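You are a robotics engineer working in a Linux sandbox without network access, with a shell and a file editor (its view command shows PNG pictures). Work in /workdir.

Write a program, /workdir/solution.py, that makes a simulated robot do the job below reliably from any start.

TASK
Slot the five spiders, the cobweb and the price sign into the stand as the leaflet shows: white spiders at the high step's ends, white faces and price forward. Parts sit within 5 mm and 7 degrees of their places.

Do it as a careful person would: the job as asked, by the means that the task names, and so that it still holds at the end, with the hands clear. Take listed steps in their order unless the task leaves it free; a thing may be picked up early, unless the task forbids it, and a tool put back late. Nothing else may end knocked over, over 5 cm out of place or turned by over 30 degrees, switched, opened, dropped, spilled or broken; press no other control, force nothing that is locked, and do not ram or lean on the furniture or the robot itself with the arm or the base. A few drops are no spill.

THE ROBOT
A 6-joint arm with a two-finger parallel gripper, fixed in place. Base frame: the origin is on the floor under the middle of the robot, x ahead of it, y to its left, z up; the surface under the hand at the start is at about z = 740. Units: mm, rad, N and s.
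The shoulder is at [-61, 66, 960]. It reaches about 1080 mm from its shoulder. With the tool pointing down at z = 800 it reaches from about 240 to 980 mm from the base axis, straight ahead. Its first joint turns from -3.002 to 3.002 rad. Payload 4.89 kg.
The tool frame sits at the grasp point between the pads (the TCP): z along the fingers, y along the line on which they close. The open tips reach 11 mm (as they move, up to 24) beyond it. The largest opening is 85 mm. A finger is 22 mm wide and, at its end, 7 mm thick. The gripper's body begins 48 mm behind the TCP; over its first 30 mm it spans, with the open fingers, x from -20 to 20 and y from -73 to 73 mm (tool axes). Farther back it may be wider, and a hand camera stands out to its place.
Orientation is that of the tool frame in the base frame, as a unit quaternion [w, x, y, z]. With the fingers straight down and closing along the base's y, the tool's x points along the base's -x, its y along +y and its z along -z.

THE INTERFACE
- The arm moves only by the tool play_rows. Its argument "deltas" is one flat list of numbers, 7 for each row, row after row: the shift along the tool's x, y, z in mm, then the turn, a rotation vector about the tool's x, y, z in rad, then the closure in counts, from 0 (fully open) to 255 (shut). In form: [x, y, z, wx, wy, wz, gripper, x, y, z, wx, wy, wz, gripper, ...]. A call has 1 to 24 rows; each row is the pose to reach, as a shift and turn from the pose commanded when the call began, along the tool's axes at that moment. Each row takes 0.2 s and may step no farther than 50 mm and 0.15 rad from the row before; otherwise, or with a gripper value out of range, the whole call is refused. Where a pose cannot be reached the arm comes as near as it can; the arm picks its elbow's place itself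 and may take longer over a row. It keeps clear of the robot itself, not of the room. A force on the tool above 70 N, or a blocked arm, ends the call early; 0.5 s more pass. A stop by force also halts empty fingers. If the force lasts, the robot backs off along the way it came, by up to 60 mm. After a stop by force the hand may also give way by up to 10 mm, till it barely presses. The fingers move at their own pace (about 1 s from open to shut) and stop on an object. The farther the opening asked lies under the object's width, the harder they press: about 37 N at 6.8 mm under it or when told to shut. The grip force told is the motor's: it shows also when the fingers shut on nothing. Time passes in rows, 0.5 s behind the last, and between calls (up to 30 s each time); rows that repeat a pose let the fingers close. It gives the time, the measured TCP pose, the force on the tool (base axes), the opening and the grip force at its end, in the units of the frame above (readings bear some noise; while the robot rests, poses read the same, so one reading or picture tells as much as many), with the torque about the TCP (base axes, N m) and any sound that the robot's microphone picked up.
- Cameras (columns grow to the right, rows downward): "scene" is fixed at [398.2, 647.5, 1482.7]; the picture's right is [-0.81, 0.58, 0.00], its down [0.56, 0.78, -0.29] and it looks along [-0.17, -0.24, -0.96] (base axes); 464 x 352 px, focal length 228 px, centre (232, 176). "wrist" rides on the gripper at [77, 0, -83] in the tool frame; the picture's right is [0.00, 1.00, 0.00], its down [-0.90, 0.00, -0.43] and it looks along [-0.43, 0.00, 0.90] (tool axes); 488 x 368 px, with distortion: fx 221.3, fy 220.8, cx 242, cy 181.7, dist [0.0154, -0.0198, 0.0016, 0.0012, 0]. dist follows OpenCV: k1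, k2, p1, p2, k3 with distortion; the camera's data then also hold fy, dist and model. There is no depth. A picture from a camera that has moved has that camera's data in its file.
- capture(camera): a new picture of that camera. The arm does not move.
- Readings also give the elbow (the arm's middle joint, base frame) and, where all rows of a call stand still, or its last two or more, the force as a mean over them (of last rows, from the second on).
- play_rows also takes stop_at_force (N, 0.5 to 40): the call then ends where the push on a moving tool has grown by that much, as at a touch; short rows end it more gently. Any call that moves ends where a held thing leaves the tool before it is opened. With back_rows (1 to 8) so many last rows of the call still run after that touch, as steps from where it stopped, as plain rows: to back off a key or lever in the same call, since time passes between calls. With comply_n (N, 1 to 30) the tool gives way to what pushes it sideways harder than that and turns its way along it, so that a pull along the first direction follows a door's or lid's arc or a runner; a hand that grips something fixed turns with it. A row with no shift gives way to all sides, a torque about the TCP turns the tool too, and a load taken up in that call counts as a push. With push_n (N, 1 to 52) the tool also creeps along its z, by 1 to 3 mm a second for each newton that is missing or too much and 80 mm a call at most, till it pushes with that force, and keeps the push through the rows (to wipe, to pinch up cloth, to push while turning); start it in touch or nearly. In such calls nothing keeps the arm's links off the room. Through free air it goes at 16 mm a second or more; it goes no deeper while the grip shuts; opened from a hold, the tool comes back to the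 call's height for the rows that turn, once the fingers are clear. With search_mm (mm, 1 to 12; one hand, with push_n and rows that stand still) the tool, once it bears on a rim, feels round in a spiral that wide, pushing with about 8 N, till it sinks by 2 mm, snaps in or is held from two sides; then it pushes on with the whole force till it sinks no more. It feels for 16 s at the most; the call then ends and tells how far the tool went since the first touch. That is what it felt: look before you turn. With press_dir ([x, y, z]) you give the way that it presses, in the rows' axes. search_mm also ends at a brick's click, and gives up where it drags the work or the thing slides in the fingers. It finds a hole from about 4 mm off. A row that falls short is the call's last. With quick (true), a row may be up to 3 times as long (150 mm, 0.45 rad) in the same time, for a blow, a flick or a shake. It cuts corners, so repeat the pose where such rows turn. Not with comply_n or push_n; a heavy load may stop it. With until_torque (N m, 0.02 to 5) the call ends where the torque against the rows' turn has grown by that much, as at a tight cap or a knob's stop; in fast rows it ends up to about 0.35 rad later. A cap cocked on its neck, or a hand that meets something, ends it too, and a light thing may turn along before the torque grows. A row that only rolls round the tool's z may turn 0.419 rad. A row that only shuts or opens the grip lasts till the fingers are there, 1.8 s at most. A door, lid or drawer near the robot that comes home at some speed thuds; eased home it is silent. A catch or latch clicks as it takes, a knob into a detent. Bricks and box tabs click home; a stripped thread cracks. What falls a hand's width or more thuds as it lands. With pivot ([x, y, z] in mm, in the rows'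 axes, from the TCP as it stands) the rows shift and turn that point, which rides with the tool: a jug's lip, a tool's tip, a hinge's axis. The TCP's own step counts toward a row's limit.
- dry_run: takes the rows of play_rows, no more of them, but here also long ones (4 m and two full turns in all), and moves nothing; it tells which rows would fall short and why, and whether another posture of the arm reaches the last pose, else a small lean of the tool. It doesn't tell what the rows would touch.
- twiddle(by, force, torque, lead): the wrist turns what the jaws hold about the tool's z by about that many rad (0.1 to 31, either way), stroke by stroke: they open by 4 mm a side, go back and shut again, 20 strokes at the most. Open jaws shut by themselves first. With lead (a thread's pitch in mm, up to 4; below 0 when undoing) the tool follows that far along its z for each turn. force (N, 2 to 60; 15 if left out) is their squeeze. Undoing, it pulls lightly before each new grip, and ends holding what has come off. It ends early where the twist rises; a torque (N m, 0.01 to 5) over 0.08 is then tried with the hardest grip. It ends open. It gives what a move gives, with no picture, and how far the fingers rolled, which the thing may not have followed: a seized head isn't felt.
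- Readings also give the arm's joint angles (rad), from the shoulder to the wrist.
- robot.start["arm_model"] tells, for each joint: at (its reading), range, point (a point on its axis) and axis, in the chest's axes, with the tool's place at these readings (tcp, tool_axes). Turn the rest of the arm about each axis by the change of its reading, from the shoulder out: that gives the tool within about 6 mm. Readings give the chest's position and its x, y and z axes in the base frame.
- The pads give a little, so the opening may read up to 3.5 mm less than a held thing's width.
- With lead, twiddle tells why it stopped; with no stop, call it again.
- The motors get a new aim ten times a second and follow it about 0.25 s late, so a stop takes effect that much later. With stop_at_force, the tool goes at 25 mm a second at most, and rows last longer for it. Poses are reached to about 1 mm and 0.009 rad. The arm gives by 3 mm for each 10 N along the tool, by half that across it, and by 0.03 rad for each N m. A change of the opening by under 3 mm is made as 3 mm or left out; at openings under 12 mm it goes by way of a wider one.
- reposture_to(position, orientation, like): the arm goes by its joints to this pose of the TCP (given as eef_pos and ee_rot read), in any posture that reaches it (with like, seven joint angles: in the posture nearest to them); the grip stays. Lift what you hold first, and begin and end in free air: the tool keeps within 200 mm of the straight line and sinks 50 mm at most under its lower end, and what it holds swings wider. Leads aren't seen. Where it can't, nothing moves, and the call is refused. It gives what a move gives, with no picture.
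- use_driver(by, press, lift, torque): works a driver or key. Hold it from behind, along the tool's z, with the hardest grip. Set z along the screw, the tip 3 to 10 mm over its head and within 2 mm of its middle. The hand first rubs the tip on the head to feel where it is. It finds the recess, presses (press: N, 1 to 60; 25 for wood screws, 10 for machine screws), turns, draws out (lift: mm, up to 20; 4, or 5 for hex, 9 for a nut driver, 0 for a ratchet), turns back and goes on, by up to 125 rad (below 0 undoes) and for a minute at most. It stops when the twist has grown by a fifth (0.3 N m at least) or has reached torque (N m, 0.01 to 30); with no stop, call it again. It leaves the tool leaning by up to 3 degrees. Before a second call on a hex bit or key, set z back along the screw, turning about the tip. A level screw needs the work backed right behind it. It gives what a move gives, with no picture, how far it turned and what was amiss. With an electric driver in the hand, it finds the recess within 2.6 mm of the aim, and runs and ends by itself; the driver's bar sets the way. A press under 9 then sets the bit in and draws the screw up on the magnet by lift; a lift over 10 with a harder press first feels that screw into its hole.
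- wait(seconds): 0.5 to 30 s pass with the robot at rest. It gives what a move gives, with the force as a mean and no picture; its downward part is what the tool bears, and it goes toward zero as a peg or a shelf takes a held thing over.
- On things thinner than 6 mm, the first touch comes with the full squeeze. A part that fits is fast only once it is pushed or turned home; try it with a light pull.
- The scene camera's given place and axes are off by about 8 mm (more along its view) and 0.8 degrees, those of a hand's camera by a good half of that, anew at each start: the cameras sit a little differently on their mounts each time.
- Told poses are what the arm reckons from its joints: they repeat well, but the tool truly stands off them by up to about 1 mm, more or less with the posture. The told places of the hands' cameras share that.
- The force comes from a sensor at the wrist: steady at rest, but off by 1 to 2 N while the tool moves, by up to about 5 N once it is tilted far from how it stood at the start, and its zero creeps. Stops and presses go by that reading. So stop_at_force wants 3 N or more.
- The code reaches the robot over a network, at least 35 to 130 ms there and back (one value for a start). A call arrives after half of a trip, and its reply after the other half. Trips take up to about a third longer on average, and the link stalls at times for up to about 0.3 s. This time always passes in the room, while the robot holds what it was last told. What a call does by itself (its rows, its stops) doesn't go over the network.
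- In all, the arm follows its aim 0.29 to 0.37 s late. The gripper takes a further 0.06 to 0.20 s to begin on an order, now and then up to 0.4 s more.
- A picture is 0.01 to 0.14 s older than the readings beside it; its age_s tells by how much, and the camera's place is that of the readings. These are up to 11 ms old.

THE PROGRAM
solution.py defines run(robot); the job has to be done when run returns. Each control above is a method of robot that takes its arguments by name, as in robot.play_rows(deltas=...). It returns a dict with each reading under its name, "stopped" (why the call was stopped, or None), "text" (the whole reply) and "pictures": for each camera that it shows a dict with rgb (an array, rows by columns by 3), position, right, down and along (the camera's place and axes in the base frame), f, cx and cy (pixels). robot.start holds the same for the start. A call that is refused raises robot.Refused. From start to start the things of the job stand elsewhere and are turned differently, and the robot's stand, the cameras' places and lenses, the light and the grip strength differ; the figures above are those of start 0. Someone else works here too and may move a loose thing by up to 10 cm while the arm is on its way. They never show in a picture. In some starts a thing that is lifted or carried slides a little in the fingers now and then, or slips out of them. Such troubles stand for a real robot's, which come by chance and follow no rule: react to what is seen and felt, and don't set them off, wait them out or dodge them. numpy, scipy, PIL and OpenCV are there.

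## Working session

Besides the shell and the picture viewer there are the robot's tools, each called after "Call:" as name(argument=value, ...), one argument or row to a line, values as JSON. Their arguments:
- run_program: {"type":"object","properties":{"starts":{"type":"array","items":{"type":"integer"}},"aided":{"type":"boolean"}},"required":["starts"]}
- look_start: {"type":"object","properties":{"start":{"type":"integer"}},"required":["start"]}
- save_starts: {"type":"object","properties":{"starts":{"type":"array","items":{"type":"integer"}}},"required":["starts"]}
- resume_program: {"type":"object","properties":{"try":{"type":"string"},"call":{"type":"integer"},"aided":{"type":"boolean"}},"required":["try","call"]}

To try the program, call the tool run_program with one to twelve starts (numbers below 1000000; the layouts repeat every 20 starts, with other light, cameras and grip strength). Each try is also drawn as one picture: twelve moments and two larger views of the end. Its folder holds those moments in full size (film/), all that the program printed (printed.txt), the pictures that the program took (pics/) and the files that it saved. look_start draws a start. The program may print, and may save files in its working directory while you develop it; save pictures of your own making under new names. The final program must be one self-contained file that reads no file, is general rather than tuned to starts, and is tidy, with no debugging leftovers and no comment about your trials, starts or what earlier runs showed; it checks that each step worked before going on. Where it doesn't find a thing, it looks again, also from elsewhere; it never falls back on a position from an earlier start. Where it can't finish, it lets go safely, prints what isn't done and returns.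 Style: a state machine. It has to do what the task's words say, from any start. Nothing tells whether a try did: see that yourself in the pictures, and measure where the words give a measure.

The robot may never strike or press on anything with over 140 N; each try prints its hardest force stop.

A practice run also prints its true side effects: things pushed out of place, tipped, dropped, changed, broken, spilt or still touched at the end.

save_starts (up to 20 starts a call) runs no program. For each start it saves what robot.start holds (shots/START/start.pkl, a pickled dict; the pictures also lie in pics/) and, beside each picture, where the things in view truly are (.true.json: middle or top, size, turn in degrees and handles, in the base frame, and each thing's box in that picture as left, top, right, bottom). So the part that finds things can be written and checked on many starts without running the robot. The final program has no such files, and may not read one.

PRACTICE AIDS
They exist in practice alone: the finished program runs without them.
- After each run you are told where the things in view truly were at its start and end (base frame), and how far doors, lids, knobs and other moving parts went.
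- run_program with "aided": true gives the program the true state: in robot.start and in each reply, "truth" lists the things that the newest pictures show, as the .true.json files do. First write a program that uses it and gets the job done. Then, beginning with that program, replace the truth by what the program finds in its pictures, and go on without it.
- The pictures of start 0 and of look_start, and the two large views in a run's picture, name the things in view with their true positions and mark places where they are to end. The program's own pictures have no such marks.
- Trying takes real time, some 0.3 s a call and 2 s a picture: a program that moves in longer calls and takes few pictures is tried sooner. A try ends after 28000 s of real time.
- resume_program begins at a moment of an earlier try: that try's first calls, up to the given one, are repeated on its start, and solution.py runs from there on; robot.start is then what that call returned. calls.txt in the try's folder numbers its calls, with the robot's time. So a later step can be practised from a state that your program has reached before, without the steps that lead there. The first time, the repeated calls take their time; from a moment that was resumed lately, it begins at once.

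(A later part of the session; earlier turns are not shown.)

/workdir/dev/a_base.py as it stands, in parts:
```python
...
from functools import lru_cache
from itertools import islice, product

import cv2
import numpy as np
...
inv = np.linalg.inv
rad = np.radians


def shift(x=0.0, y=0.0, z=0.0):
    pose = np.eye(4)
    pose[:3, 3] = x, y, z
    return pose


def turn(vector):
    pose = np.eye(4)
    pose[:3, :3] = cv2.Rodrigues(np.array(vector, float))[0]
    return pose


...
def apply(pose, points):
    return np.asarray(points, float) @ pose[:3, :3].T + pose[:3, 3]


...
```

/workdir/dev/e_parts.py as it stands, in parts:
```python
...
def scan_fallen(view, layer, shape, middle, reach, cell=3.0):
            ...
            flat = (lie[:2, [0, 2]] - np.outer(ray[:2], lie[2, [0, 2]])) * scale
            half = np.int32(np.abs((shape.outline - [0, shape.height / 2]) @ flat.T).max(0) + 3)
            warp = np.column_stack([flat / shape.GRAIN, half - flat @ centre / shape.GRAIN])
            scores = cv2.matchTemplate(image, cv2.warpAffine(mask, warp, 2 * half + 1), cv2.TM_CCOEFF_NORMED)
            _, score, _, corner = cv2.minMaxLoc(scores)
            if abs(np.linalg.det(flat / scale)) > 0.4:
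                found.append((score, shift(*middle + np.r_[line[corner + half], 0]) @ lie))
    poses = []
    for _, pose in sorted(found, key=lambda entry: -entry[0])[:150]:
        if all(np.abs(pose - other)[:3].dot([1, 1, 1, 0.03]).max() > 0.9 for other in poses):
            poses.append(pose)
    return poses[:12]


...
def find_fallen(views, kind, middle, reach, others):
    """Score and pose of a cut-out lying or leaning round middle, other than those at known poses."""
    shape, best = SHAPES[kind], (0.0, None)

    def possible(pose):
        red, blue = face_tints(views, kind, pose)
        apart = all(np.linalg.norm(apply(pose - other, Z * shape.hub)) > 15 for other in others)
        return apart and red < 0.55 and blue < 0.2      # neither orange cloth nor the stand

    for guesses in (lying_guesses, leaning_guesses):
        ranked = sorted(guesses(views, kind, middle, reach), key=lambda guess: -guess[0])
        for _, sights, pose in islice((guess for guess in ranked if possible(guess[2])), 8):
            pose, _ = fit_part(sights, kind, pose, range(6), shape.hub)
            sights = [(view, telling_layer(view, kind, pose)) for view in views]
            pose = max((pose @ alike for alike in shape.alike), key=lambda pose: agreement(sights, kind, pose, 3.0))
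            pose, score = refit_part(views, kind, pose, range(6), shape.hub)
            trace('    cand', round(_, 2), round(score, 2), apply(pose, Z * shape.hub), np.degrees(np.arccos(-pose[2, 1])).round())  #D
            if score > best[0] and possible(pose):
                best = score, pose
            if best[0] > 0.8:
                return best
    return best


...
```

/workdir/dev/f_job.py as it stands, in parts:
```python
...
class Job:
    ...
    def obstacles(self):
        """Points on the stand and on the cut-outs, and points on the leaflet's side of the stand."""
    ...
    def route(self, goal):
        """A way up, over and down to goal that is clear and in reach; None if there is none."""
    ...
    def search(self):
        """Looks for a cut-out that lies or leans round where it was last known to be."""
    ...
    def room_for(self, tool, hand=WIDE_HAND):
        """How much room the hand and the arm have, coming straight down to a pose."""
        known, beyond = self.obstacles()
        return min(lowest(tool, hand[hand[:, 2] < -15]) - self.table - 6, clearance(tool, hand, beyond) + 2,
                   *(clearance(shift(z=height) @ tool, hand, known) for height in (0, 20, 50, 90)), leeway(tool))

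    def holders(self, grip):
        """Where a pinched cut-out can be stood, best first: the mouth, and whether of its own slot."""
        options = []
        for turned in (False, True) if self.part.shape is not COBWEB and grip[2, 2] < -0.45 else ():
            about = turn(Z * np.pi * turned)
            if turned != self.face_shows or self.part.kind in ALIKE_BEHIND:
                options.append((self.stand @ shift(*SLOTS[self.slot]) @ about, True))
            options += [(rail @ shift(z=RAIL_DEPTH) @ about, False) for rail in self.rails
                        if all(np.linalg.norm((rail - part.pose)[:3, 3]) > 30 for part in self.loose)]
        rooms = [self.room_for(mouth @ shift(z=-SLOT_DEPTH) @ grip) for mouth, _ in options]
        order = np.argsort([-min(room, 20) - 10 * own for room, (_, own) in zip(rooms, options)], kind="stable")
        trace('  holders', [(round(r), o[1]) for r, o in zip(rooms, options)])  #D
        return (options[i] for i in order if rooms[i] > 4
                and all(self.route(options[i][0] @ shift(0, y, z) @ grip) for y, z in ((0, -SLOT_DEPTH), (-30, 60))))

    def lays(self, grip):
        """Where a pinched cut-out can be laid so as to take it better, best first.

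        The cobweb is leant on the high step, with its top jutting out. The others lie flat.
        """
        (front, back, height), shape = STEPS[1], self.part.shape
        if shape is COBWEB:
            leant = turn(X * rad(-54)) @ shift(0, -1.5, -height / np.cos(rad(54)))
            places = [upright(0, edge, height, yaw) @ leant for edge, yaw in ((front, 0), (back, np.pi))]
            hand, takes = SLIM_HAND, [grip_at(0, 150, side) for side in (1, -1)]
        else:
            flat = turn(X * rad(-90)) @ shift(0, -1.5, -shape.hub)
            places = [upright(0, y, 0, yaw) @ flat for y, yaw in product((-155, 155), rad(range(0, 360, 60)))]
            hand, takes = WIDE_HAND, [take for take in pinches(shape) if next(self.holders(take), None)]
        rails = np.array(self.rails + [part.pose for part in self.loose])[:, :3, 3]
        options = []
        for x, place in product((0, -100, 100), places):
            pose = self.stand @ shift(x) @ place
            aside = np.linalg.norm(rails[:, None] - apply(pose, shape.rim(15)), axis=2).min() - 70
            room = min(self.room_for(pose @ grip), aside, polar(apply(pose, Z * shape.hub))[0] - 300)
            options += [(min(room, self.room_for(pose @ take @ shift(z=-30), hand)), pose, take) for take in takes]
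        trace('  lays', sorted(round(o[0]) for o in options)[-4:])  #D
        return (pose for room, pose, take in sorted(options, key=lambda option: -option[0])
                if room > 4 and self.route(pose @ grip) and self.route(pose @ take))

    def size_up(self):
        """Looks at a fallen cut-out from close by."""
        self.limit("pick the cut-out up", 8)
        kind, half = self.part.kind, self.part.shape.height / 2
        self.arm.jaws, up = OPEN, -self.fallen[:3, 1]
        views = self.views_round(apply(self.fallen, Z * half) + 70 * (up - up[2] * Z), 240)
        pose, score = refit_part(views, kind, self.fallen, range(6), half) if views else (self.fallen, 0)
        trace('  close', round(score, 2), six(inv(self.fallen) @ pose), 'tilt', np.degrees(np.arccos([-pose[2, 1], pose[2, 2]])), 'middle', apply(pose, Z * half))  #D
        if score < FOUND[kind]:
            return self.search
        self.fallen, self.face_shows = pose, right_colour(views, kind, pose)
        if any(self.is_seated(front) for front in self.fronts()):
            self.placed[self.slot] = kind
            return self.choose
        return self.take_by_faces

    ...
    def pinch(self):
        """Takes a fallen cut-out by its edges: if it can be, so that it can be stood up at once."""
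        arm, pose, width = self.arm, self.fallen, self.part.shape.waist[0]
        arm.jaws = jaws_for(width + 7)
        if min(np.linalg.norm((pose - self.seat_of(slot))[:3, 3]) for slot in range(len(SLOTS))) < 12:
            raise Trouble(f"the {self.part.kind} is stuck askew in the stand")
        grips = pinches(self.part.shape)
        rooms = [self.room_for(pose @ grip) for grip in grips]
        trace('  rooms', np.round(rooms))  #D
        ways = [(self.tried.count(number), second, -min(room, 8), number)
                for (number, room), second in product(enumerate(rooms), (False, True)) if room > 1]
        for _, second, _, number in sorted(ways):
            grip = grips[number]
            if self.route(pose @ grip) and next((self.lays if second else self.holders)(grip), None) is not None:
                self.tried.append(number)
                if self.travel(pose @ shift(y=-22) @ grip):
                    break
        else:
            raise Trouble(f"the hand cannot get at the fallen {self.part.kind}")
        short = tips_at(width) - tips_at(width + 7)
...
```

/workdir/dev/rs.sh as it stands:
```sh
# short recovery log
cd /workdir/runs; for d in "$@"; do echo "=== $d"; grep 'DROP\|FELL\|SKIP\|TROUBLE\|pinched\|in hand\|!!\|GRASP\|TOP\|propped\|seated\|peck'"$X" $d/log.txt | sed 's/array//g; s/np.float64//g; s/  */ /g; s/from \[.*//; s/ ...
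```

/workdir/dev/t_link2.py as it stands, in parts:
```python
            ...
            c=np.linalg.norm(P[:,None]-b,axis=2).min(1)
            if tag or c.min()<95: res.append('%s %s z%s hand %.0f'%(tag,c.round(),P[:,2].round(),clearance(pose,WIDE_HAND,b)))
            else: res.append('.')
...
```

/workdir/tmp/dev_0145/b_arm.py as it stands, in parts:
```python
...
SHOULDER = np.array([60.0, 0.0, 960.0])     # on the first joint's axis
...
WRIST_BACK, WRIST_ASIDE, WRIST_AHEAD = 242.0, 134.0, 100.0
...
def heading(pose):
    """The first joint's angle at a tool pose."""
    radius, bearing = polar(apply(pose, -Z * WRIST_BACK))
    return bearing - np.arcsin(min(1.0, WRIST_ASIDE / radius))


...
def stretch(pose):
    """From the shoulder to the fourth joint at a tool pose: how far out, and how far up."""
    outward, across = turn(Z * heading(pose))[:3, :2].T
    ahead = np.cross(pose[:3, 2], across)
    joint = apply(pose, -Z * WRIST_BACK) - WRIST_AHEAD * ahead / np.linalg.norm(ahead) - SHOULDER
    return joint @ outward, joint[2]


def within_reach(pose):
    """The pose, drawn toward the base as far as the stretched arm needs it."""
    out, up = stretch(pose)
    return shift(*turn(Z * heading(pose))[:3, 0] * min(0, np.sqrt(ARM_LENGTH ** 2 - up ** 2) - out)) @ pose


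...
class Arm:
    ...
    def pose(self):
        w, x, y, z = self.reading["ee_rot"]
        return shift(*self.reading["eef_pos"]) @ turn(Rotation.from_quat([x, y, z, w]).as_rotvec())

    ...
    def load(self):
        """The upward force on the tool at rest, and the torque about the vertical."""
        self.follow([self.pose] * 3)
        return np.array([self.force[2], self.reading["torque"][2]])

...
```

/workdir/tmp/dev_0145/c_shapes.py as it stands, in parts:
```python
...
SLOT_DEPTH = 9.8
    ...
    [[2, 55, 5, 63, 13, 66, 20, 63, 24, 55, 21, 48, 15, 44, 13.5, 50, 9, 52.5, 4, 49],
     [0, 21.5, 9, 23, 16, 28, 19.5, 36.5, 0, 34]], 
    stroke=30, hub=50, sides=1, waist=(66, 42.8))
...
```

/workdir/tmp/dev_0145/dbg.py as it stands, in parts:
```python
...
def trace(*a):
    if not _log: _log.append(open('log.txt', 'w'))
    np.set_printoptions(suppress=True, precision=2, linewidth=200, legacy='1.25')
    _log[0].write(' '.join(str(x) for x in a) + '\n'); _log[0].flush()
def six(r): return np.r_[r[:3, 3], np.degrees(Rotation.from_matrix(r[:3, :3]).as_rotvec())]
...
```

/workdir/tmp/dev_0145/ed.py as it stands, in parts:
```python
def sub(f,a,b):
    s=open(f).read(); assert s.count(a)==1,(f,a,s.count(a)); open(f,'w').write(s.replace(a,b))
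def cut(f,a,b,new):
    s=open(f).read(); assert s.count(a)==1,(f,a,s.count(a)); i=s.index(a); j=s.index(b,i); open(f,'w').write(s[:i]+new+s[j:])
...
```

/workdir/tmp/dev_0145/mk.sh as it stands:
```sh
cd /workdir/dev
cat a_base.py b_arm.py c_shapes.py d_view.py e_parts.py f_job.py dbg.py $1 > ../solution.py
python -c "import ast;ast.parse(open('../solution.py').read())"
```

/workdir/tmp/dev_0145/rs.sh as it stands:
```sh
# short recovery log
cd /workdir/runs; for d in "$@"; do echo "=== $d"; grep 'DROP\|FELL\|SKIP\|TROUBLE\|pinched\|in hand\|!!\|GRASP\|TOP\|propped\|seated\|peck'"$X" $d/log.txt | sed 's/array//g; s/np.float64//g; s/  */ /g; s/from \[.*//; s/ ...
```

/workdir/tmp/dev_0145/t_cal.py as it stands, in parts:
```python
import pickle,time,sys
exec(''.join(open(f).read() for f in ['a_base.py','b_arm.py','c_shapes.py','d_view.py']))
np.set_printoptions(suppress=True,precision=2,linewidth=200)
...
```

```bash
cd /workdir/dev; sed -i "s/hand %.0f'%(tag,c.round(),P\[:,2\].round(),clearance(pose,WIDE_HAND,b)))/hand %.0f %s %s %s'%(tag,c.round(),P[:,2].round(),clearance(pose,WIDE_HAND,b),P[1:].round().tolist(),b[np.linalg.norm(P[1]-b,axis=1).argmin()].round(),L[i+1].strip()[:8]))/" t_link2.py; python t_link2.py | grep "_start41\|_start80\|_start95"; python - <<'E'
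import pickle,glob
s=pickle.load(open(glob.glob('/workdir/shots/*/start.pkl')[0],'rb'))
print(s['arm_model'])
E
```

```text
037_start41 . . . . . .  [118.  34.  81.] z[972. 953. 953.] hand 12 [[406.0, 268.0, 953.0], [452.0, 142.0, 953.0]] [374. 258. 945.] [v102]  [117.  37.  80.] z[970. 952. 952.] hand 2 [[410.0, 267.0, 952.0], [454.0, 140.0, 952.0]] [374. 258. 945.] [v108]
039_start80 .  [195. 171.  72.] z[1026. 1022. 1022.] hand 23 [[118.0, 533.0, 1022.0], [244.0, 486.0, 1022.0]] [255. 494. 927.] [v047] . . . HIT [149.  65. 123.] z[1045. 1014. 1014.] hand 50 [[331.0, 428.0, 1014.0], [421.0, 328.0, 1014.0]] [297. 430. 959.] TROUBLE  . . HIT [150.  64. 115.] z[1036. 1015. 1015.] hand 68 [[300.0, 483.0, 1015.0], [401.0, 396.0, 1015.0]] [273. 467. 959.] TROUBLE 
039_start95 .  [115.  65. 127.] z[916. 979. 979.] hand 39 [[442.0, 580.0, 979.0], [537.0, 486.0, 979.0]] [411. 530. 949.] [v036] . . . . . . . .
{'at': [0.02688, 0.0007, 0.0, 1.78617, 1.78442, 1.57237, 0.0267], 'range': [[-2.96706, 2.96706], [-1.65806, 1.95477], [0.0, 0.0], [0.03491, 2.86234], [-1.15192, 4.76475], [-2.96706, 2.96706], [-3.05433, 3.05433]], 'point': [[60.0, 0.0, 0.0], [56.3, 138.0, 0.0], [56.3, 138.0, 0.0], [60.1, 7.0, 425.0], [442.8, 17.3, 341.0], [439.4, 144.3, 341.0], [539.2, 146.8, 240.8]], 'axis': [[0.0, 0.0, 1.0], [-0.0269, 0.9996, 0.0], [0.0, 0.0, 0.0], [-0.0269, 0.9996, 0.0], [0.0269, -0.9996, 0.0], [-0.9996, -0.0269, 0.0024], [-0.0023, -0.0017, -1.0]], 'slides': [False, False, False, False, False, False, False], 'tcp': [538.8, 146.5, 98.7], 'tool_axes': [[-1.0, -0.0002, 0.0023], [-0.0002, 1.0, -0.0017], [-0.0023, -0.0017, -1.0]]}
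```

```bash
cd /workdir/dev; cat > /tmp/e3.py <<'E'
from ed import *
sub('b_arm.py','''def within_reach(pose):''','''def wrist_joints(pose):
    """The middles of the wrist's three joints at a tool pose."""
    outward, across = turn(Z * heading(pose))[:3, :2].T
    fourth = SHOULDER + np.dot(stretch(pose), [outward, Z])
    return np.array([fourth, fourth + across * WRIST_ASIDE, apply(pose, -Z * WRIST_BACK)])


def within_reach(pose):''')
sub(J,'''    def holders(self, grip):''','''    def cramped(self, tool):
        """Whether the wrist may brush against something at a pose."""
        return np.linalg.norm(wrist_joints(tool)[:, None] - np.vstack(self.obstacles()), axis=2).min() < 70

    def holders(self, grip):''')
cut(J,"        rooms = [self.room_for(mouth @ shift(z=-SLOT_DEPTH) @ grip) for mouth, _ in options]","    def lays(self, grip):",'''        ranked = []
        for mouth, own in options:
            tool = mouth @ shift(z=-SLOT_DEPTH) @ grip
            room = self.room_for(tool)
            if room > 4:
                ranked.append((25 * self.cramped(tool) - min(room, 20) - 10 * own, mouth, own))
        trace('  holders', [(round(r[0]), r[2]) for r in ranked])  #D
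        return ((mouth, own) for _, mouth, own in sorted(ranked, key=first)
                if all(self.route(mouth @ shift(0, y, z) @ grip) for y, z in ((0, -SLOT_DEPTH), (-30, 60))))

''')
cut(J,"            options += [(min(room, self.room_for(pose @ take","    def size_up(self):",'''            for take in takes if room > 4 else ():
                least = min(room, self.room_for(pose @ take @ shift(z=-30), hand))
                if least > 4:
                    options.append((25 * (self.cramped(pose @ grip) + self.cramped(pose @ take)) - least, pose, take))
        trace('  lays', sorted(round(o[0]) for o in options)[:4])  #D
        return (pose for _, pose, take in sorted(options, key=first)
                if self.route(pose @ grip) and self.route(pose @ take))

''')
sub(J,'''        ways = [(self.tried.count(number), second, -min(room, 8), number)
''','''        ways = [(self.tried.count(number), self.cramped(pose @ grips[number]), second, -min(room, 8), number)
''')
sub(J,"for _, second, _, number in sorted(ways):","for _, _, second, _, number in sorted(ways):")
sub('a_base.py',"from itertools import islice, product\n","from itertools import islice, product\nfrom operator import itemgetter\n")
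sub('a_base.py',"rad = np.radians\n","rad = np.radians\nfirst = itemgetter(0)\n")
E
PYTHONPATH=. python /tmp/e3.py; grep -n "first" a_base.py b_arm.py c_shapes.py d_view.py e_parts.py f_job.py | cut -c1-170
```

```text
a_base.py:23:first = itemgetter(0)
b_arm.py:5:SHOULDER = np.array([60.0, 0.0, 960.0])     # on the first joint's axis
b_arm.py:42:    """The first joint's angle at a tool pose."""
b_arm.py:85:    first, last = (np.r_[pose[:3, 3], angles_of(pose)] for pose in (start, goal))
b_arm.py:86:    for values, pose in ((first, start), (last, goal)):
b_arm.py:88:    change = last - first
b_arm.py:91:    detour = apply(turn(Z * polar(first + change / 2)[1]), [bow, 0, hump])
b_arm.py:94:        values = first + change * share
f_job.py:31:            for first, (out, up, tilt) in product(((-side * 95, y - 12, z), low), ((35, 30, 60), (45, 32, 45))):
f_job.py:32:                yield carry, [first, beside], grip_at(-side * out, up, side, rad(tilt))
f_job.py:154:        first, last = cleared(start), cleared(goal)
f_job.py:157:            high, far = shift(z=lift) @ first, shift(z=lift) @ last
f_job.py:158:            path = line(first, high, step) + line(high, far, max(step, 20), bow, hump) + line(far, last, step)
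f_job.py:168:            path = line(start, first, step) + over(*swing, step) + line(last, goal, step)
f_job.py:175:        """Goes to the first of these poses that can be reached. Tells whether there was one."""
f_job.py:584:        """Where a pinched cut-out can be stood, best first: the mouth, and whether of its own slot."""
f_job.py:599:        return ((mouth, own) for _, mouth, own in sorted(ranked, key=first)
f_job.py:603:        """Where a pinched cut-out can be laid so as to take it better, best first.
f_job.py:627:        return (pose for _, pose, take in sorted(options, key=first)
```

```bash
cd /workdir/dev; sed -i 's/^first = itemgetter(0)/RANK = itemgetter(0)/' a_base.py; sed -i 's/key=first)/key=RANK)/' f_job.py; sed -i 's/sorted(found, key=lambda entry: -entry\[0\])/sorted(found, key=RANK, reverse=True)/; s/key=lambda guess: -guess\[0\])/key=RANK, reverse=True)/' e_parts.py; sed -i 's/\[0, 21.5, 9, 23, 16, 28, 19.5, 36.5, 0, 34\]\], $/[0, 21.5, 9, 23, 16, 28, 19.5, 36.5, 0, 34]],/' c_shapes.py; echo "_INJECT.update(seed=5, far=0.25, slots=(0,1,2,3,4,5,6))" > /tmp/inj.py; sh mk.sh "e_drop.py /tmp/inj.py"
```

```text
(no output)
```

Call:
run_program(
  starts=[100,101,102,103,104,106],
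  aided=true,
)

```text
start 100: the program ran to its end; ended at 3190 s after 1647 calls; force stops 0; side effects: none; picture: runs/040_start100/film.png
truly, at the start (base frame, mm): stepped display stand middle [332.0, 474.0, 772.0], turned 124.0 degrees; brown display spider middle [18.0, 661.0, 803.0], turned -40.0 degrees; brown display spider middle [517.0, 192.0, 803.0], turned -54.0 degrees; brown display spider middle [614.0, 262.0, 803.0], turned -54.0 degrees; white display spider middle [56.0, 707.0, 803.0], turned -40.0 degrees; white display spider middle [565.0, 227.0, 803.0], turned -54.0 degrees; cobweb cutout middle [93.0, 751.0, 836.0], turned -40.0 degrees; price sign middle [468.0, 157.0, 782.0], turned -54.0 degrees
truly, at the end (base frame, mm): stepped display stand middle [332.0, 474.0, 772.0], turned 124.0 degrees; brown display spider middle [321.0, 466.0, 844.0], turned 124.0 degrees; brown display spider middle [509.0, 470.0, 741.0], turned 72.0 degrees; brown display spider middle [611.0, 273.0, 803.0], turned -54.0 degrees; white display spider middle [244.0, 581.0, 844.0], turned 124.0 degrees; white display spider middle [398.0, 352.0, 844.0], turned 124.0 degrees; cobweb cutout middle [259.0, 424.0, 792.0], turned 102.0 degrees; price sign middle [367.0, 498.0, 778.0], turned 123.0 degrees; spider leaflet middle [548.0, 720.0, 873.0], turned -59.0 degrees; spider and price board middle [538.0, 219.0, 751.0], turned -54.0 degrees; orange t-shirt middle [749.0, 380.0, 772.0], its own corners (two of the hem, then the upper outer ends) [[696.0, 321.0, 741.0], [741.0, 378.0, 741.0], [853.0, 345.0, 741.0], [656.0, 396.0, 741.0]], the middle of its top edge [824.0, 423.0, 745.0], 21% lying open
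carry: injected
search: the dropped cobweb was not found
carry: injected
carry: injected
carry: injected
carry: injected
pinch: it slipped out of the fingers
pinch: it slipped out of the fingers
search: too many tries to find what was dropped
size_up: too many tries to pick the cut-out up
carry: injected
All seven cut-outs are in their slots.

start 101: the program ran to its end; ended at 4030 s after 2388 calls; force stops 1, the hardest at 70 N; side effects: none; picture: runs/040_start101/film.png
truly, at the start (base frame, mm): stepped display stand middle [389.0, 326.0, 772.0], turned 128.0 degrees; brown display spider middle [120.0, 530.0, 803.0], turned -44.0 degrees; brown display spider middle [599.0, 53.0, 803.0], turned -60.0 degrees; brown display spider middle [702.0, 114.0, 803.0], turned -60.0 degrees; white display spider middle [161.0, 573.0, 803.0], turned -44.0 degrees; white display spider middle [651.0, 84.0, 803.0], turned -60.0 degrees; cobweb cutout middle [202.0, 614.0, 836.0], turned -44.0 degrees; price sign middle [547.0, 23.0, 782.0], turned -60.0 degrees; spider and cobweb board middle [141.0, 551.0, 751.0], turned -44.0 degrees; spider leaflet middle [588.0, 496.0, 873.0], turned -52.0 degrees; dust cap middle [53.0, 704.0, 760.0], turned -45.0 degrees; focus lens middle [99.0, 750.0, 763.0], turned -45.0 degrees; air nozzle middle [145.0, 795.0, 775.0], turned -45.0 degrees
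truly, at the end (base frame, mm): stepped display stand middle [389.0, 326.0, 772.0], turned 128.0 degrees; brown display spider middle [378.0, 317.0, 844.0], turned -52.0 degrees; brown display spider middle [673.0, 17.0, 759.0], turned -39.0 degrees; brown display spider middle [358.0, 434.0, 799.0], turned -52.0 degrees; white display spider middle [293.0, 425.0, 844.0], turned 128.0 degrees; white display spider middle [463.0, 209.0, 844.0], turned 128.0 degrees; cobweb cutout middle [-75.0, 708.0, 755.0], turned 131.0 degrees; price sign middle [209.0, 306.0, 741.0], turned 68.0 degrees; spider and cobweb board middle [138.0, 549.0, 751.0], turned -44.0 degrees; spider leaflet middle [588.0, 496.0, 873.0], turned -52.0 degrees
carry: injected
pinch: the hand cannot get at the fallen cobweb
carry: injected
carry: injected
stand_up: too many tries to stand the cut-out up
lay_down: it slipped out of the fingers
carry: injected
carry: injected
pinch: it slipped out of the fingers
pinch: stopped in row 1: the force on the tool passed its limit at 70 N (the readings are from after the stop); the commanded pose is now the measured one
back_off: it slipped out of the fingers
pinch: it slipped out of the fingers
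pinch: it slipped out of the fingers
pinch: it slipped out of the fingers
search: too many tries to find what was dropped
carry: injected
carry: injected
pinch: it slipped out of the fingers
search: the arm fell short
finish: the arm fell short
back_off: the arm fell short
back_off: the arm fell short
back_off: the arm fell short

start 102: the program ran to its end; ended at 4485 s after 2238 calls; force stops 0; side effects: sp price on the floor; picture: runs/040_start102/film.png
truly, at the start (base frame, mm): stepped display stand middle [395.0, 618.0, 772.0], turned -34.0 degrees; brown display spider middle [116.0, 786.0, 803.0], turned -42.0 degrees; brown display spider middle [605.0, 314.0, 803.0], turned -45.0 degrees; brown display spider middle [690.0, 399.0, 803.0], turned -45.0 degrees; white display spider middle [156.0, 831.0, 803.0], turned -42.0 degrees; white display spider middle [647.0, 357.0, 803.0], turned -45.0 degrees; cobweb cutout middle [194.0, 874.0, 836.0], turned -42.0 degrees; spider and cobweb board middle [136.0, 809.0, 751.0], turned -42.0 degrees
truly, at the end (base frame, mm): stepped display stand middle [395.0, 618.0, 772.0], turned -34.0 degrees; brown display spider middle [152.0, 445.0, 747.0], turned -45.0 degrees; brown display spider middle [459.0, 524.0, 799.0], turned -34.0 degrees; brown display spider middle [158.0, 493.0, 744.0], turned -58.0 degrees; white display spider middle [296.0, 541.0, 818.0], turned -55.0 degrees; white display spider middle [164.0, 498.0, 741.0], turned 125.0 degrees; cobweb cutout middle [357.0, 778.0, 783.0], turned -37.0 degrees; spider and cobweb board middle [278.0, 522.0, 765.0], turned -55.0 degrees; spider and price board middle [627.0, 336.0, 751.0], turned -45.0 degrees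; spider leaflet middle [578.0, 843.0, 873.0], turned -31.0 degrees; orange t-shirt middle [819.0, 521.0, 772.0], its own corners (two of the hem, then the upper outer ends) [[767.0, 462.0, 741.0], [812.0, 519.0, 741.0], [924.0, 487.0, 741.0], [726.0, 537.0, 741.0]], the middle of its top edge [894.0, 565.0, 745.0], 21% lying open
carry: injected
search: the dropped cobweb was not found
carry: injected
stand_up: it slipped out of the fingers
take_by_faces: stopped in row 16: the arm was blocked (forearm on something outside); the commanded pose is now the measured one
search: the dropped white spider was not found
carry: injected
stand_up: nothing was felt where the cut-out was to stand
lay_down: it slipped out of the fingers
search: too many tries to find what was dropped
carry: injected
lay_down: it slipped out of the fingers
search: too many tries to find what was dropped
carry: injected
stand_up: it slipped out of the fingers
stand_up: nothing was felt where the cut-out was to stand
stand_up: it slipped out of the fingers
stand_up: it slipped out of the fingers
carry: injected
search: too many tries to find what was dropped
All seven cut-outs are in their slots.

start 103: the program ran to its end; ended at 2172 s after 1075 calls; force stops 0; side effects: none; picture: runs/040_start103/film.png
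truly, at the start (base frame, mm): stepped display stand middle [335.0, 406.0, 772.0], turned 42.0 degrees; brown display spider middle [22.0, 604.0, 803.0], turned -41.0 degrees; brown display spider middle [526.0, 149.0, 803.0], turned -42.0 degrees; brown display spider middle [606.0, 239.0, 803.0], turned -42.0 degrees; white display spider middle [61.0, 649.0, 803.0], turned -41.0 degrees; white display spider middle [566.0, 194.0, 803.0], turned -42.0 degrees; cobweb cutout middle [99.0, 693.0, 836.0], turned -41.0 degrees; price sign middle [486.0, 105.0, 782.0], turned -42.0 degrees; spider and cobweb board middle [41.0, 627.0, 751.0], turned -41.0 degrees
truly, at the end (base frame, mm): stepped display stand middle [335.0, 406.0, 772.0], turned 42.0 degrees; brown display spider middle [441.0, 445.0, 799.0], turned -138.0 degrees; brown display spider middle [284.0, 305.0, 799.0], turned -138.0 degrees; brown display spider middle [325.0, 417.0, 844.0], turned 42.0 degrees; white display spider middle [429.0, 509.0, 844.0], turned 42.0 degrees; white display spider middle [223.0, 325.0, 844.0], turned 42.0 degrees; cobweb cutout middle [297.0, 449.0, 877.0], turned 42.0 degrees; price sign middle [362.0, 375.0, 778.0], turned 42.0 degrees; spider and price board middle [549.0, 175.0, 751.0], turned -42.0 degrees; orange t-shirt middle [784.0, 345.0, 772.0], its own corners (two of the hem, then the upper outer ends) [[731.0, 285.0, 741.0], [776.0, 343.0, 741.0], [888.0, 310.0, 741.0], [691.0, 360.0, 741.0]], the middle of its top edge [859.0, 388.0, 745.0], 21% lying open; spider leaflet middle [609.0, 684.0, 873.0], turned -50.0 degrees
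carry: injected
carry: injected
carry: injected
carry: injected
carry: injected
carry: injected
stand_up: it slipped out of the fingers
carry: injected
All seven cut-outs are in their slots.

start 104: the program ran to its end; ended at 2188 s after 1029 calls; force stops 0; side effects: none; picture: runs/040_start104/film.png
truly, at the start (base frame, mm): stepped display stand middle [395.0, 449.0, 772.0], turned -43.0 degrees; brown display spider middle [54.0, 630.0, 803.0], turned -46.0 degrees; brown display spider middle [532.0, 124.0, 803.0], turned -60.0 degrees; brown display spider middle [635.0, 185.0, 803.0], turned -60.0 degrees; white display spider middle [97.0, 671.0, 803.0], turned -46.0 degrees; white display spider middle [583.0, 154.0, 803.0], turned -60.0 degrees; cobweb cutout middle [139.0, 711.0, 836.0], turned -46.0 degrees; spider and cobweb board middle [75.0, 650.0, 751.0], turned -46.0 degrees
truly, at the end (base frame, mm): stepped display stand middle [395.0, 449.0, 772.0], turned -43.0 degrees; brown display spider middle [289.0, 489.0, 799.0], turned 137.0 degrees; brown display spider middle [444.0, 347.0, 799.0], turned 137.0 degrees; brown display spider middle [404.0, 460.0, 844.0], turned -43.0 degrees; white display spider middle [303.0, 553.0, 844.0], turned -43.0 degrees; white display spider middle [506.0, 366.0, 844.0], turned -43.0 degrees; cobweb cutout middle [-64.0, 719.0, 741.0], turned 166.0 degrees; price sign middle [366.0, 419.0, 778.0], turned -43.0 degrees; spider and price board middle [558.0, 139.0, 751.0], turned -59.0 degrees; spider leaflet middle [590.0, 656.0, 873.0], turned -35.0 degrees; spider and cobweb board middle [77.0, 652.0, 751.0], turned -47.0 degrees
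carry: injected
search: the dropped cobweb was not found
carry: injected
carry: injected
carry: injected
carry: injected
carry: injected
carry: injected
All seven cut-outs are in their slots.

start 106: the program ran to its end; ended at 3830 s after 2488 calls; force stops 0; side effects: none; picture: runs/040_start106/film.png
truly, at the start (base frame, mm): stepped display stand middle [510.0, 456.0, 772.0], turned -48.0 degrees; brown display spider middle [227.0, 631.0, 803.0], turned -32.0 degrees; brown display spider middle [663.0, 117.0, 803.0], turned -44.0 degrees; brown display spider middle [747.0, 203.0, 803.0], turned -44.0 degrees; white display spider middle [259.0, 681.0, 803.0], turned -32.0 degrees; white display spider middle [705.0, 160.0, 803.0], turned -44.0 degrees; cobweb cutout middle [290.0, 730.0, 836.0], turned -32.0 degrees; price sign middle [621.0, 74.0, 782.0], turned -44.0 degrees; spider and cobweb board middle [243.0, 656.0, 751.0], turned -32.0 degrees
truly, at the end (base frame, mm): stepped display stand middle [510.0, 456.0, 772.0], turned -48.0 degrees; brown display spider middle [280.0, 648.0, 763.0], turned -83.0 degrees; brown display spider middle [548.0, 349.0, 799.0], turned -48.0 degrees; brown display spider middle [520.0, 465.0, 844.0], turned -49.0 degrees; white display spider middle [428.0, 568.0, 844.0], turned -49.0 degrees; white display spider middle [611.0, 362.0, 844.0], turned -48.0 degrees; cobweb cutout middle [367.0, 839.0, 741.0], turned 16.0 degrees; price sign middle [451.0, 256.0, 769.0], turned 37.0 degrees; spider and price board middle [684.0, 139.0, 751.0], turned -45.0 degrees
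carry: injected
pinch: the hand cannot get at the fallen cobweb
carry: it slipped out of the fingers
carry: it slipped out of the fingers
carry: injected
pinch: it slipped out of the fingers
lay_down: it slipped out of the fingers
stand_up: it slipped out of the fingers
lay_down: it slipped out of the fingers
lay_down: it slipped out of the fingers
stand_up: too many tries to stand the cut-out up
pinch: it slipped out of the fingers
carry: injected
carry: injected
pinch: it slipped out of the fingers
lay_down: it slipped out of the fingers
pinch: it slipped out of the fingers
search: too many tries to find what was dropped
carry: it slipped out of the fingers
carry: injected
return_to_rest: too many tries to slot the cut-out in
return_to_rest: too many tries to slot the cut-out in
return_to_rest: too many tries to slot the cut-out in
return_to_rest: too many tries to slot the cut-out in
Not done: no price sign is in slot 7.
```

```bash
cd /workdir; W=170 sh dev/rs.sh 040_start100 040_start101 040_start104 | cut -c1-900
```

```text
=== 040_start100

DROP cobweb carry 148.6 ; FELL 0.31 [([259.0, 425.0, 793.0], 102.0, 37)] ; FELL 0.26 [([259.0, 425.0, 793.0], 102.0, 37)] ; FELL 0.27 [([259.0, 425.0, 793.0], 102.0, 37)] ; FELL 0.31 [([259.0, 425.0, 793.0], 102.0, 37)] ; FELL 0.28 [([259.0, 425.0, 793.0], 102.0, 37)] ; FELL 0.35 [([259.0, 425.0, 793.0], 102.0, 37)] ;TROUBLE search the dropped cobweb was not found;SKIP;
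DROP brown spider carry 507.2 ; FELL 0.85 [([2.0, 689.0, 809.0], -33.0, 77)] ;p seated 1 0.87;
DROP white spider carry 702.9 ; FELL 0.96 [([606.0, 211.0, 803.0], -89.0, 56)] ;p seated 2 0.9;
DROP white spider carry 860.9 ; FELL 0.97 [([91.0, 747.0, 763.0], -34.0, 0)] ; pinched 0.0; FELL 0.96 [([91.0, 747.0, 763.0], -34.0, 0)] ; pinched 0.0; FELL 0.96 [([91.0, 745.0, 763.0], -37.0, 0)] ; pinched 66.8; hand False 0.9 [-0.2 0.7 -0.7] yaw 0.2 tilt 90;ppppp seated 3 0.84;
DROP brown spider carry 1293.0 ; FELL 0.96 [([573.0, 211.0, 763.0], -75.0, 0)] ; pinched 0.0; FELL 0.97 [([574.0, 206.0, 763.0], -75.0, 0)] ; pinched 0.0; FELL 0.97 [([573.0, 205.0, 763.0], -74.0, 0)] ; pinched 26.0;
DROP brown spider pinch 1565.8 ; FELL 0.97 [([581.0, 184.0, 762.0], -78.0, 11)] ; pinched 25.6;
DROP brown spider pinch 1660.4 ; FELL 0.96 [([574.0, 210.0, 764.0], -82.0, 9)] ; pinched 0.8; FELL 0.96 [([571.0, 223.0, 764.0], -84.0, 9)] ; pinched 67.2; propped [ -0.34 -24.77 -1.67 -0.39 0.26 0.02] [-1.1 -0.2 1. ] T [ 0.7 2.1 -2.4] yaw -0.8 tilt 27 h 50.0; FELL 0.97 [([505.0, 464.0, 741.0], 73.0, 0)] ; pinched 0.0; FELL 0.96 [([504.0, 458.0, 741.0], 71.0, 0)] ; pinched 0.0;TROUBLE search too many tries to find what was dropped;SKIP; FELL 0.96 [([505.0, 458.0, 741.0], 69.0, 0)] ; pinched 0.0; FELL 0.97 [([506.0, 460.0, 741.0], 69.0, 0)] ; pinched 0.0; FELL 0.97 [([508.0, 463.0, 741.0], 69.0, 0)] ; pinched 0.0; FELL 0.97 [([507.0, 462.0, 741.0], 68.0, 0)] ; pinched 0.0; FELL 0.97 [([508.0, 466.0, 741.0], 69.0, 0)] ; pinched 67.2; propped [ -0.08 -20.04 0.14 0.25 0.2 -0.14] [ 0.5 -2.1 1. ] T [ 0.7 -0.9 -0.2] yaw -0.8 tilt 12 h 24.0; FELL 0.97 [([507.0, 469.0, 741.0], 74.0, 0)] ; pinched
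DROP price sign carry 2881.0 ; GRASP FAILED [-0.09 0.53 0.25 0.1 0.2 0.1 ] [ 0.5 -1.7 0.3]; TOP FAILED [-0.2 -0.01 -6.8 -0.09 -0.27 -0.26] [ 0.6 -2. 2.1]; pinched 0.0; FELL 0.92 [([507.0, 175.0, 760.0], -44.0, 11)] ; pinched 58.0; hand False 0.81 [-0.6 -0.4 -0.3] yaw 0.5 tilt 93;ppp seated 6 0.94;
=== 040_start101

DROP cobweb carry 134.2 ; FELL 0.25 [([-75.0, 708.0, 755.0], 131.0, 167)] ; FELL 0.31 [([-75.0, 708.0, 755.0], 131.0, 167)] ; FELL 0.3 [([-75.0, 708.0, 755.0], 131.0, 167)] ; FELL 0.89 [([-75.0, 708.0, 755.0], 131.0, 167)] ;TROUBLE pinch the hand cannot get at the fallen cobweb;SKIP;
DROP brown spider carry 428.6 ; FELL 0.98 [([87.0, 471.0, 755.0], -28.0, 180)] ; pinched 66.7; hand False 0.9 [-1.7 0.5 0.5] yaw 180.0 tilt 90;pp seated 1 0.9;
DROP white spider carry 675.7 ; FELL 0.94 [([621.0, 73.0, 799.0], -59.0, 129)] ; pinched 66.7; hand False 0.81 [-0.5 2.1 -1.2] yaw 179.5 tilt 92;pppppppp hand False 0.81 [-0.5 1.6 -0.7] yaw 179.4 tilt 93;pppppppp hand False 0.81 [-0.4 1.8 -0.6] yaw 178.9 tilt 93;pppppppp hand False 0.81 [-0.5 2.1 -0.5] yaw 179.3 tilt 92;pppppppp hand False 0.81 [ 0. 1.5 -1.4] yaw 179.2 tilt 93;pppppppp hand False 0.81 [-0.2 1.6 -1. ] yaw 179.6 tilt 93;ppppppppTROUBLE stand_up too many tries to stand the cut-out up
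DROP white spider lay_down 1133.7 ; FELL 0.97 [([175.0, 389.0, 749.0], -16.0, 174)] ; pinched 0.0; FELL 0.97 [([175.0, 390.0, 749.0], -16.0, 174)] ; pinched 0.0; FELL 0.97 [([173.0, 391.0, 749.0], -16.0, 174)] ; pinched 66.0; propped [-0.67 -3.91 0.72 0.46 0.28 -0.47] [-5.3 -1.7 13.2] T [0.2 0.7 1. ] yaw -179.2 tilt 179 h 4.0; FELL 0.98 [([208.0, 313.0, 741.0], -110.0, 180)] ; pinched 66.7; hand False 0.81 [-0.5 -0.4 -1. ] yaw -179.8 tilt 90;pp seated 2 0.89;
DROP white spider carry 1689.2 ; FELL 0.97 [([207.0, 517.0, 757.0], 51.0, 11)] ; pinched 66.7; hand False 0.75 [-0.1 1.5 -0.8] yaw 0.3 tilt 90;ppp seated 3 0.88;
DROP brown spider carry 1900.5 ; FELL 0.97 [([640.0, 81.0, 763.0], -58.0, 0)] ;
DROP brown spider pinch 1997.8 ; FELL 0.97 [([637.0, 82.0, 763.0], -60.0, 0)] ; pinched 0.0; FELL 0.97 [([640.0, 78.0, 763.0], -60.0, 0)] ; pinched 0.0; FELL 0.97 [([636.0, 83.0, 763.0], -62.0, 0)] ; !! clock: 2302.4 | eef_pos: [634.0, 83.4, 790.3]  j: [-0.155, 0.487, 0.0, 2.098, 2.801, 1.415, -0.625]  joints allow a turn about the tool's z of: [3.665, -2.443] | ches;TROUBLE pinch stopped in row 1: the force on the tool passed its limit at 70 N (the readings are from after the stop); the commanded pose is now the measured one;
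DROP brown spider back_off 2304.1 ; FELL 0.97 [([644.0, 69.0, 763.0], -62.0, 0)] ;
DROP brown spider pinch 2413.7 ; FELL 0.96 [([648.0, 61.0, 763.0], -64.0, 0)] ;
DROP brown spider pinch 2521.6 ; FELL 0.97 [([648.0, 59.0, 763.0], -64.0, 0)] ; pinched 0.0; FELL 0.96 [([663.0, 33.0, 761.0], -66.0, 11)] ; pinched 0.0; FELL 0.96 [([663.0, 35.0, 761.0], -66.0, 11)] ; pinched 0.0; FELL 0.96 [([667.0, 28.0, 761.0], -70.0, 11)] ;
DROP brown spider pinch 2985.0 ; FELL 0.96 [([657.0, 53.0, 763.0], -74.0, 0)] ; pinched 0.0; FELL 0.97 [([660.0, 35.0, 763.0], -75.0, 0)] ; pinched 0.0;TROUBLE search too many tries to find what was dropped;SKIP;
DROP brown spider carry 3241.0 ; FELL 0.81 [([661.0, 28.0, 763.0], -73.0, 0), ([663.0, 86.0, 766.0], -58.0, 180)] ; pinched 67.2; hand False 0.81 [ 0.1 -0.2 -0.8] yaw -179.6 tilt 89;pppp seated 5 0.87;
DROP price sign carry 3488.9 ; FELL 0.86 [([628.0, -1.0, 763.0], 174.0, 169)] ; pinched 58.0; hand False 0.92 [-0.2 -2. -0.9] yaw 178.6 tilt 98;p FELL 0.82 [([671.0, 96.0, 765.0], 121.0, 165)] ;
DROP price sign pinch 3705.4 ; TOP FAILED [ 0.42 0.64 -15.22 0.07 0.01 -0.03] [-1.2 0.9 0.7]; TOP FAILED [ 0.05 0.12 -16.89 -0.01 -0.43 -0.12] [-1.2 1. 0.3]; TOP FAILED [ 0.3 0.24 -17.36 0.1 0.09 0.02] [-0.7 1.5 -0.6]; pinched 23.9; FELL 0.92 [([690.0, 122.0, 763.0], 86.0, 12)] ; pinched 58.0; propped [ 0.4 -0.23 0.25 0.2 -0.01 -0.18] [-0.8 1.1 -0.5] T [ 0.5 0.7 -0.7] yaw -0.1 tilt 1 h 4.0; !! clock: 4026.3 | eef_pos: [251.6, 301.8, 979.2]  j: [0.679, -0.337, 0.0, 2.295, 2.028, 1.653, -2.25]  out of reach, approached as far as the arm can: row 18 (row 18: t;TROUBLE search the arm fell short;SKIP; !! clock: 4027.2 | eef_pos: [251.5, 301.8, 979.1]  j: [0.681, -0.337, 0.0, 2.295, 2.026, 1.653, -2.248]  out of reach, approached as far as the arm can: row 1 (row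 1: th;TROUBLE finish the arm fell short; !! clock: 4028.2 | eef_pos: [251.5, 301.8, 979.1]  j: [0.681, -0.337, 0.0, 2.295, 2.026, 1.
=== 040_start104

DROP cobweb carry 150.6 ; FELL 0.3 [([25.0, 699.0, 813.0], -147.0, 123)] ; FELL 0.26 [([25.0, 699.0, 813.0], -147.0, 123)] ; FELL 0.28 [([25.0, 699.0, 813.0], -147.0, 123)] ; FELL 0.32 [([25.0, 699.0, 813.0], -147.0, 123)] ; FELL 0.34 [([25.0, 699.0, 813.0], -147.0, 123)] ; FELL 0.36 [([25.0, 699.0, 813.0], -147.0, 123)] ;TROUBLE search the dropped cobweb was not found;SKIP;
DROP brown spider carry 539.3 ; FELL 0.73 [] ;p seated 1 0.85;
DROP white spider carry 737.2 ; FELL 0.96 [([187.0, 692.0, 759.0], -39.0, 17)] ; pinched 67.3; propped [ 0.6 -0.2 -0.05 0.15 -0.06 -0.04] [-1. 1.3 0.4] T [ 0.5 0.7 -0.3] yaw -0.5 tilt 1 h 4.0; FELL 0.97 [([291.0, 335.0, 741.0], 17.0, 0)] ; pinched 66.9; hand True 0.68 [ 1.1 -0.6 -0.9] yaw -0.5 tilt 90;p seated 2 0.87;
DROP white spider carry 1029.7 ; FELL 0.35 [] ; FELL 0.84 [] ;p seated 3 0.87;
DROP brown spider carry 1276.1 ; FELL 0.97 [([22.0, 593.0, 758.0], -46.0, 174)] ; pinched 67.3; hand True 0.75 [ 0.6 -0.8 -0.5] yaw 179.7 tilt 90;p seated 4 0.82;
DROP brown spider carry 1436.1 ; FELL 0.95 [([492.0, 118.0, 793.0], -58.0, 140)] ; pinched 67.3; hand True 0.74 [0.7 0.6 0. ] yaw -180.0 tilt 91;p seated 5 0.86;
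DROP price sign carry 1601.5 ; FELL 0.97 [([446.0, 74.0, 749.0], -60.0, 164)] ; pinched 0.0; FELL 0.97 [([408.0, 73.0, 741.0], -58.0, 180)] ; pinched 58.0; propped [-0.32 2.39 0. 0.27 -0.26 -0.06] [-0.9 0. 1.9] T [-0.4 -1.3 -0.7] yaw -179.3 tilt 179 h 5.0; FELL 0.85 [([363.0, 273.0, 741.0], 18.0, 180)] ; pinched 0.0; FELL 0.85 [([378.0, 255.0, 741.0], 11.0, 180)] ; pinched 0.0; FELL 0.98 [([381.0, 276.0, 741.0], -1.0, 180)] ; pinched 58.0; hand False 0.95 [ 0.5 -2.2 -0.6] yaw -179.4 tilt 91;ppppppp seated 6 0.94;
```

```bash
cd /workdir/runs; python - <<'E'
import glob,re,collections
import numpy as np
T=collections.defaultdict(list)
for d in sorted(glob.glob('03[6-9]_*')+glob.glob('040_*')):
    kind='';L=open(d+'/log.txt').read().split('\n')
    for i,l in enumerate(L):
        if l.startswith('  chose'): kind=l.split()[1][:3]
        if l.startswith('  close'): tilt=float(re.search(r'tilt \[\s*(\S+)',l)[1]); z=float(re.search(r'middle \[(.*)\]',l)[1].split()[2])
        if l.startswith('  down'):
            a=re.findall(r'\[(.*?)\]',l); six=[float(x) for x in a[0].split()]; ang=[float(x) for x in a[1].split()]
            m=L[i+1].split(); gap=float(m[1]) if m[0]=='pinched' else -1
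            w={'cob':40,'pri':58}.get(kind,66)
            T[(kind if kind in('cob','pri') else 'spi',round(ang[1]),d[:3]=='040')].append('%s%s(%.1f,z%.0f)'%('+' if abs(gap-w+1)<6 else '-', l.split()[1][0],six[1],z))
for k in sorted(T): print(k,sum(x[0]=='+' for x in T[k]),len(T[k]),' '.join(x for x in T[k] if x[0]=='-')[:330])
E
```

```text
('cob', -90, False) 3 3 
('cob', 55, False) 1 1 
('cob', 60, True) 1 1 
('cob', 90, False) 3 3 
('pri', -135, False) 3 3 
('pri', -90, True) 1 1 
('pri', -72, True) 1 1 
('pri', -60, False) 1 1 
('pri', -60, True) 0 2 -T(-22.8,z762) -T(-6.3,z742)
('pri', 37, False) 1 1 
('pri', 37, True) 3 3 
('pri', 45, False) 7 8 -T(-2.3,z740)
('pri', 45, True) 1 6 -F(0.9,z773) -F(1.2,z763) -F(0.8,z763) -T(0.2,z741) -T(-2.9,z740)
('pri', 53, True) 1 1 
('pri', 90, True) 0 1 -T(-4.4,z748)
('spi', -135, False) 4 4 
('spi', -135, True) 1 1 
('spi', -120, False) 3 3 
('spi', -120, True) 1 1 
('spi', -105, False) 0 2 -T(-1.7,z749) -T(-1.7,z755)
('spi', -105, True) 0 4 -T(-2.1,z740) -T(-1.1,z763) -T(-1.4,z763) -T(-1.9,z762)
('spi', -90, False) 0 2 -T(-3.7,z741) -T(-3.1,z755)
('spi', -90, True) 0 5 -T(-3.8,z740) -T(-3.0,z748) -T(-2.8,z761) -T(-2.4,z763) -T(-2.8,z762)
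('spi', -72, False) 1 3 -T(-2.0,z741) -T(-2.1,z754)
('spi', -72, True) 1 8 -T(-1.4,z763) -T(-2.1,z761) -T(-2.9,z740) -T(-2.8,z740) -T(-1.5,z761) -T(-2.7,z762) -T(-1.9,z762)
('spi', -60, False) 8 10 -T(-3.4,z749) -F(0.6,z768)
('spi', -60, True) 5 5 
('spi', 30, False) 2 2 
('spi', 37, False) 3 4 -T(-8.5,z749)
('spi', 37, True) 2 3 -T(-25.9,z742)
('spi', 45, False) 52 55 -F(0.8,z758) -T(-0.9,z754) -F(1.4,z804)
('spi', 45, True) 18 25 -T(-20.8,z740) -T(-20.8,z740) -T(-19.7,z740) -T(-19.6,z741) -F(1.1,z799) -T(-19.2,z743) -T(-18.9,z742)
('spi', 53, False) 1 1 
('spi', 53, True) 5 5 
('spi', 60, False) 6 7 -F(1.3,z765)
('spi', 60, True) 4 5 -T(0.7,z742)
('spi', 68, False) 1 1 
('spi', 72, False) 0 3 -F(0.6,z754) -T(-2.1,z741) -T(-2.3,z756)
('spi', 72, True) 1 12 -T(-1.4,z763) -T(-8.6,z762) -T(-2.5,z762) -T(-3.0,z740) -T(-2.6,z740) -T(-1.6,z763) -T(-1.8,z763) -T(-0.9,z763) -T(-2.5,z758) -T(-1.7,z762) -T(-1.6,z762)
('spi', 90, False) 0 4 -T(-2.9,z750) -T(-3.8,z756) -T(-3.1,z741) -T(-4.2,z755)
('spi', 90, True) 0 7 -T(-4.0,z762) -T(-3.9,z740) -T(-2.4,z748) -T(-2.5,z763) -T(-2.7,z763) -T(-3.3,z762) -T(-3.0,z762)
('spi', 105, False) 0 3 -T(-1.8,z749) -T(-1.2,z756) -T(-1.5,z755)
('spi', 105, True) 1 5 -T(-2.4,z761) -T(-2.2,z740) -F(-0.8,z763) -T(-0.7,z762)
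('spi', 120, False) 3 3 
('spi', 120, True) 3 3 
```

```bash
cd /workdir; for s in 100 104 102; do grep -n -A12 "DROP cobweb" runs/040_start$s/log.txt | grep "\[v\|FELL" | cut -c1-100 | tr '\n' ' '; echo; done; cat tmp/show.py; python tmp/show.py tmp/a.png 1 3 runs/040_start100/v01[2-4].pkl runs/040_start104/v01[3-5].pkl runs/040_start102/v01[3-5].pkl
```

```text
34-  [v013] 35-  [v014] 36-  [v015] 
34-  [v013] 35-  [v014] 36-  [v015] 
33-  [v013] 36-  [v014] 
import sys,pickle,cv2,numpy as np
def load(f): return pickle.load(open(f,'rb'))
def mont(files,out,scale=2,cols=2):
    ims=[]
    for f in files:
        im=load(f)['pic']['rgb'][:,:,::-1] if f.endswith('pkl') else cv2.imread(f)
        im=cv2.resize(im,None,fx=scale,fy=scale,interpolation=cv2.INTER_CUBIC); cv2.putText(im,f.split('/')[-1],(5,20),0,0.6,(0,255,255),1); ims.append(im)
    H=max(i.shape[0] for i in ims); W=max(i.shape[1] for i in ims)
    ims=[cv2.copyMakeBorder(i,0,H-i.shape[0],0,W-i.shape[1],0) for i in ims]
    while len(ims)%cols: ims.append(np.zeros_like(ims[0]))
    cv2.imwrite(out,np.vstack([np.hstack(ims[i:i+cols]) for i in range(0,len(ims),cols)]))
if __name__=='__main__': mont(sys.argv[4:],sys.argv[1],float(sys.argv[2]),int(sys.argv[3]))
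```

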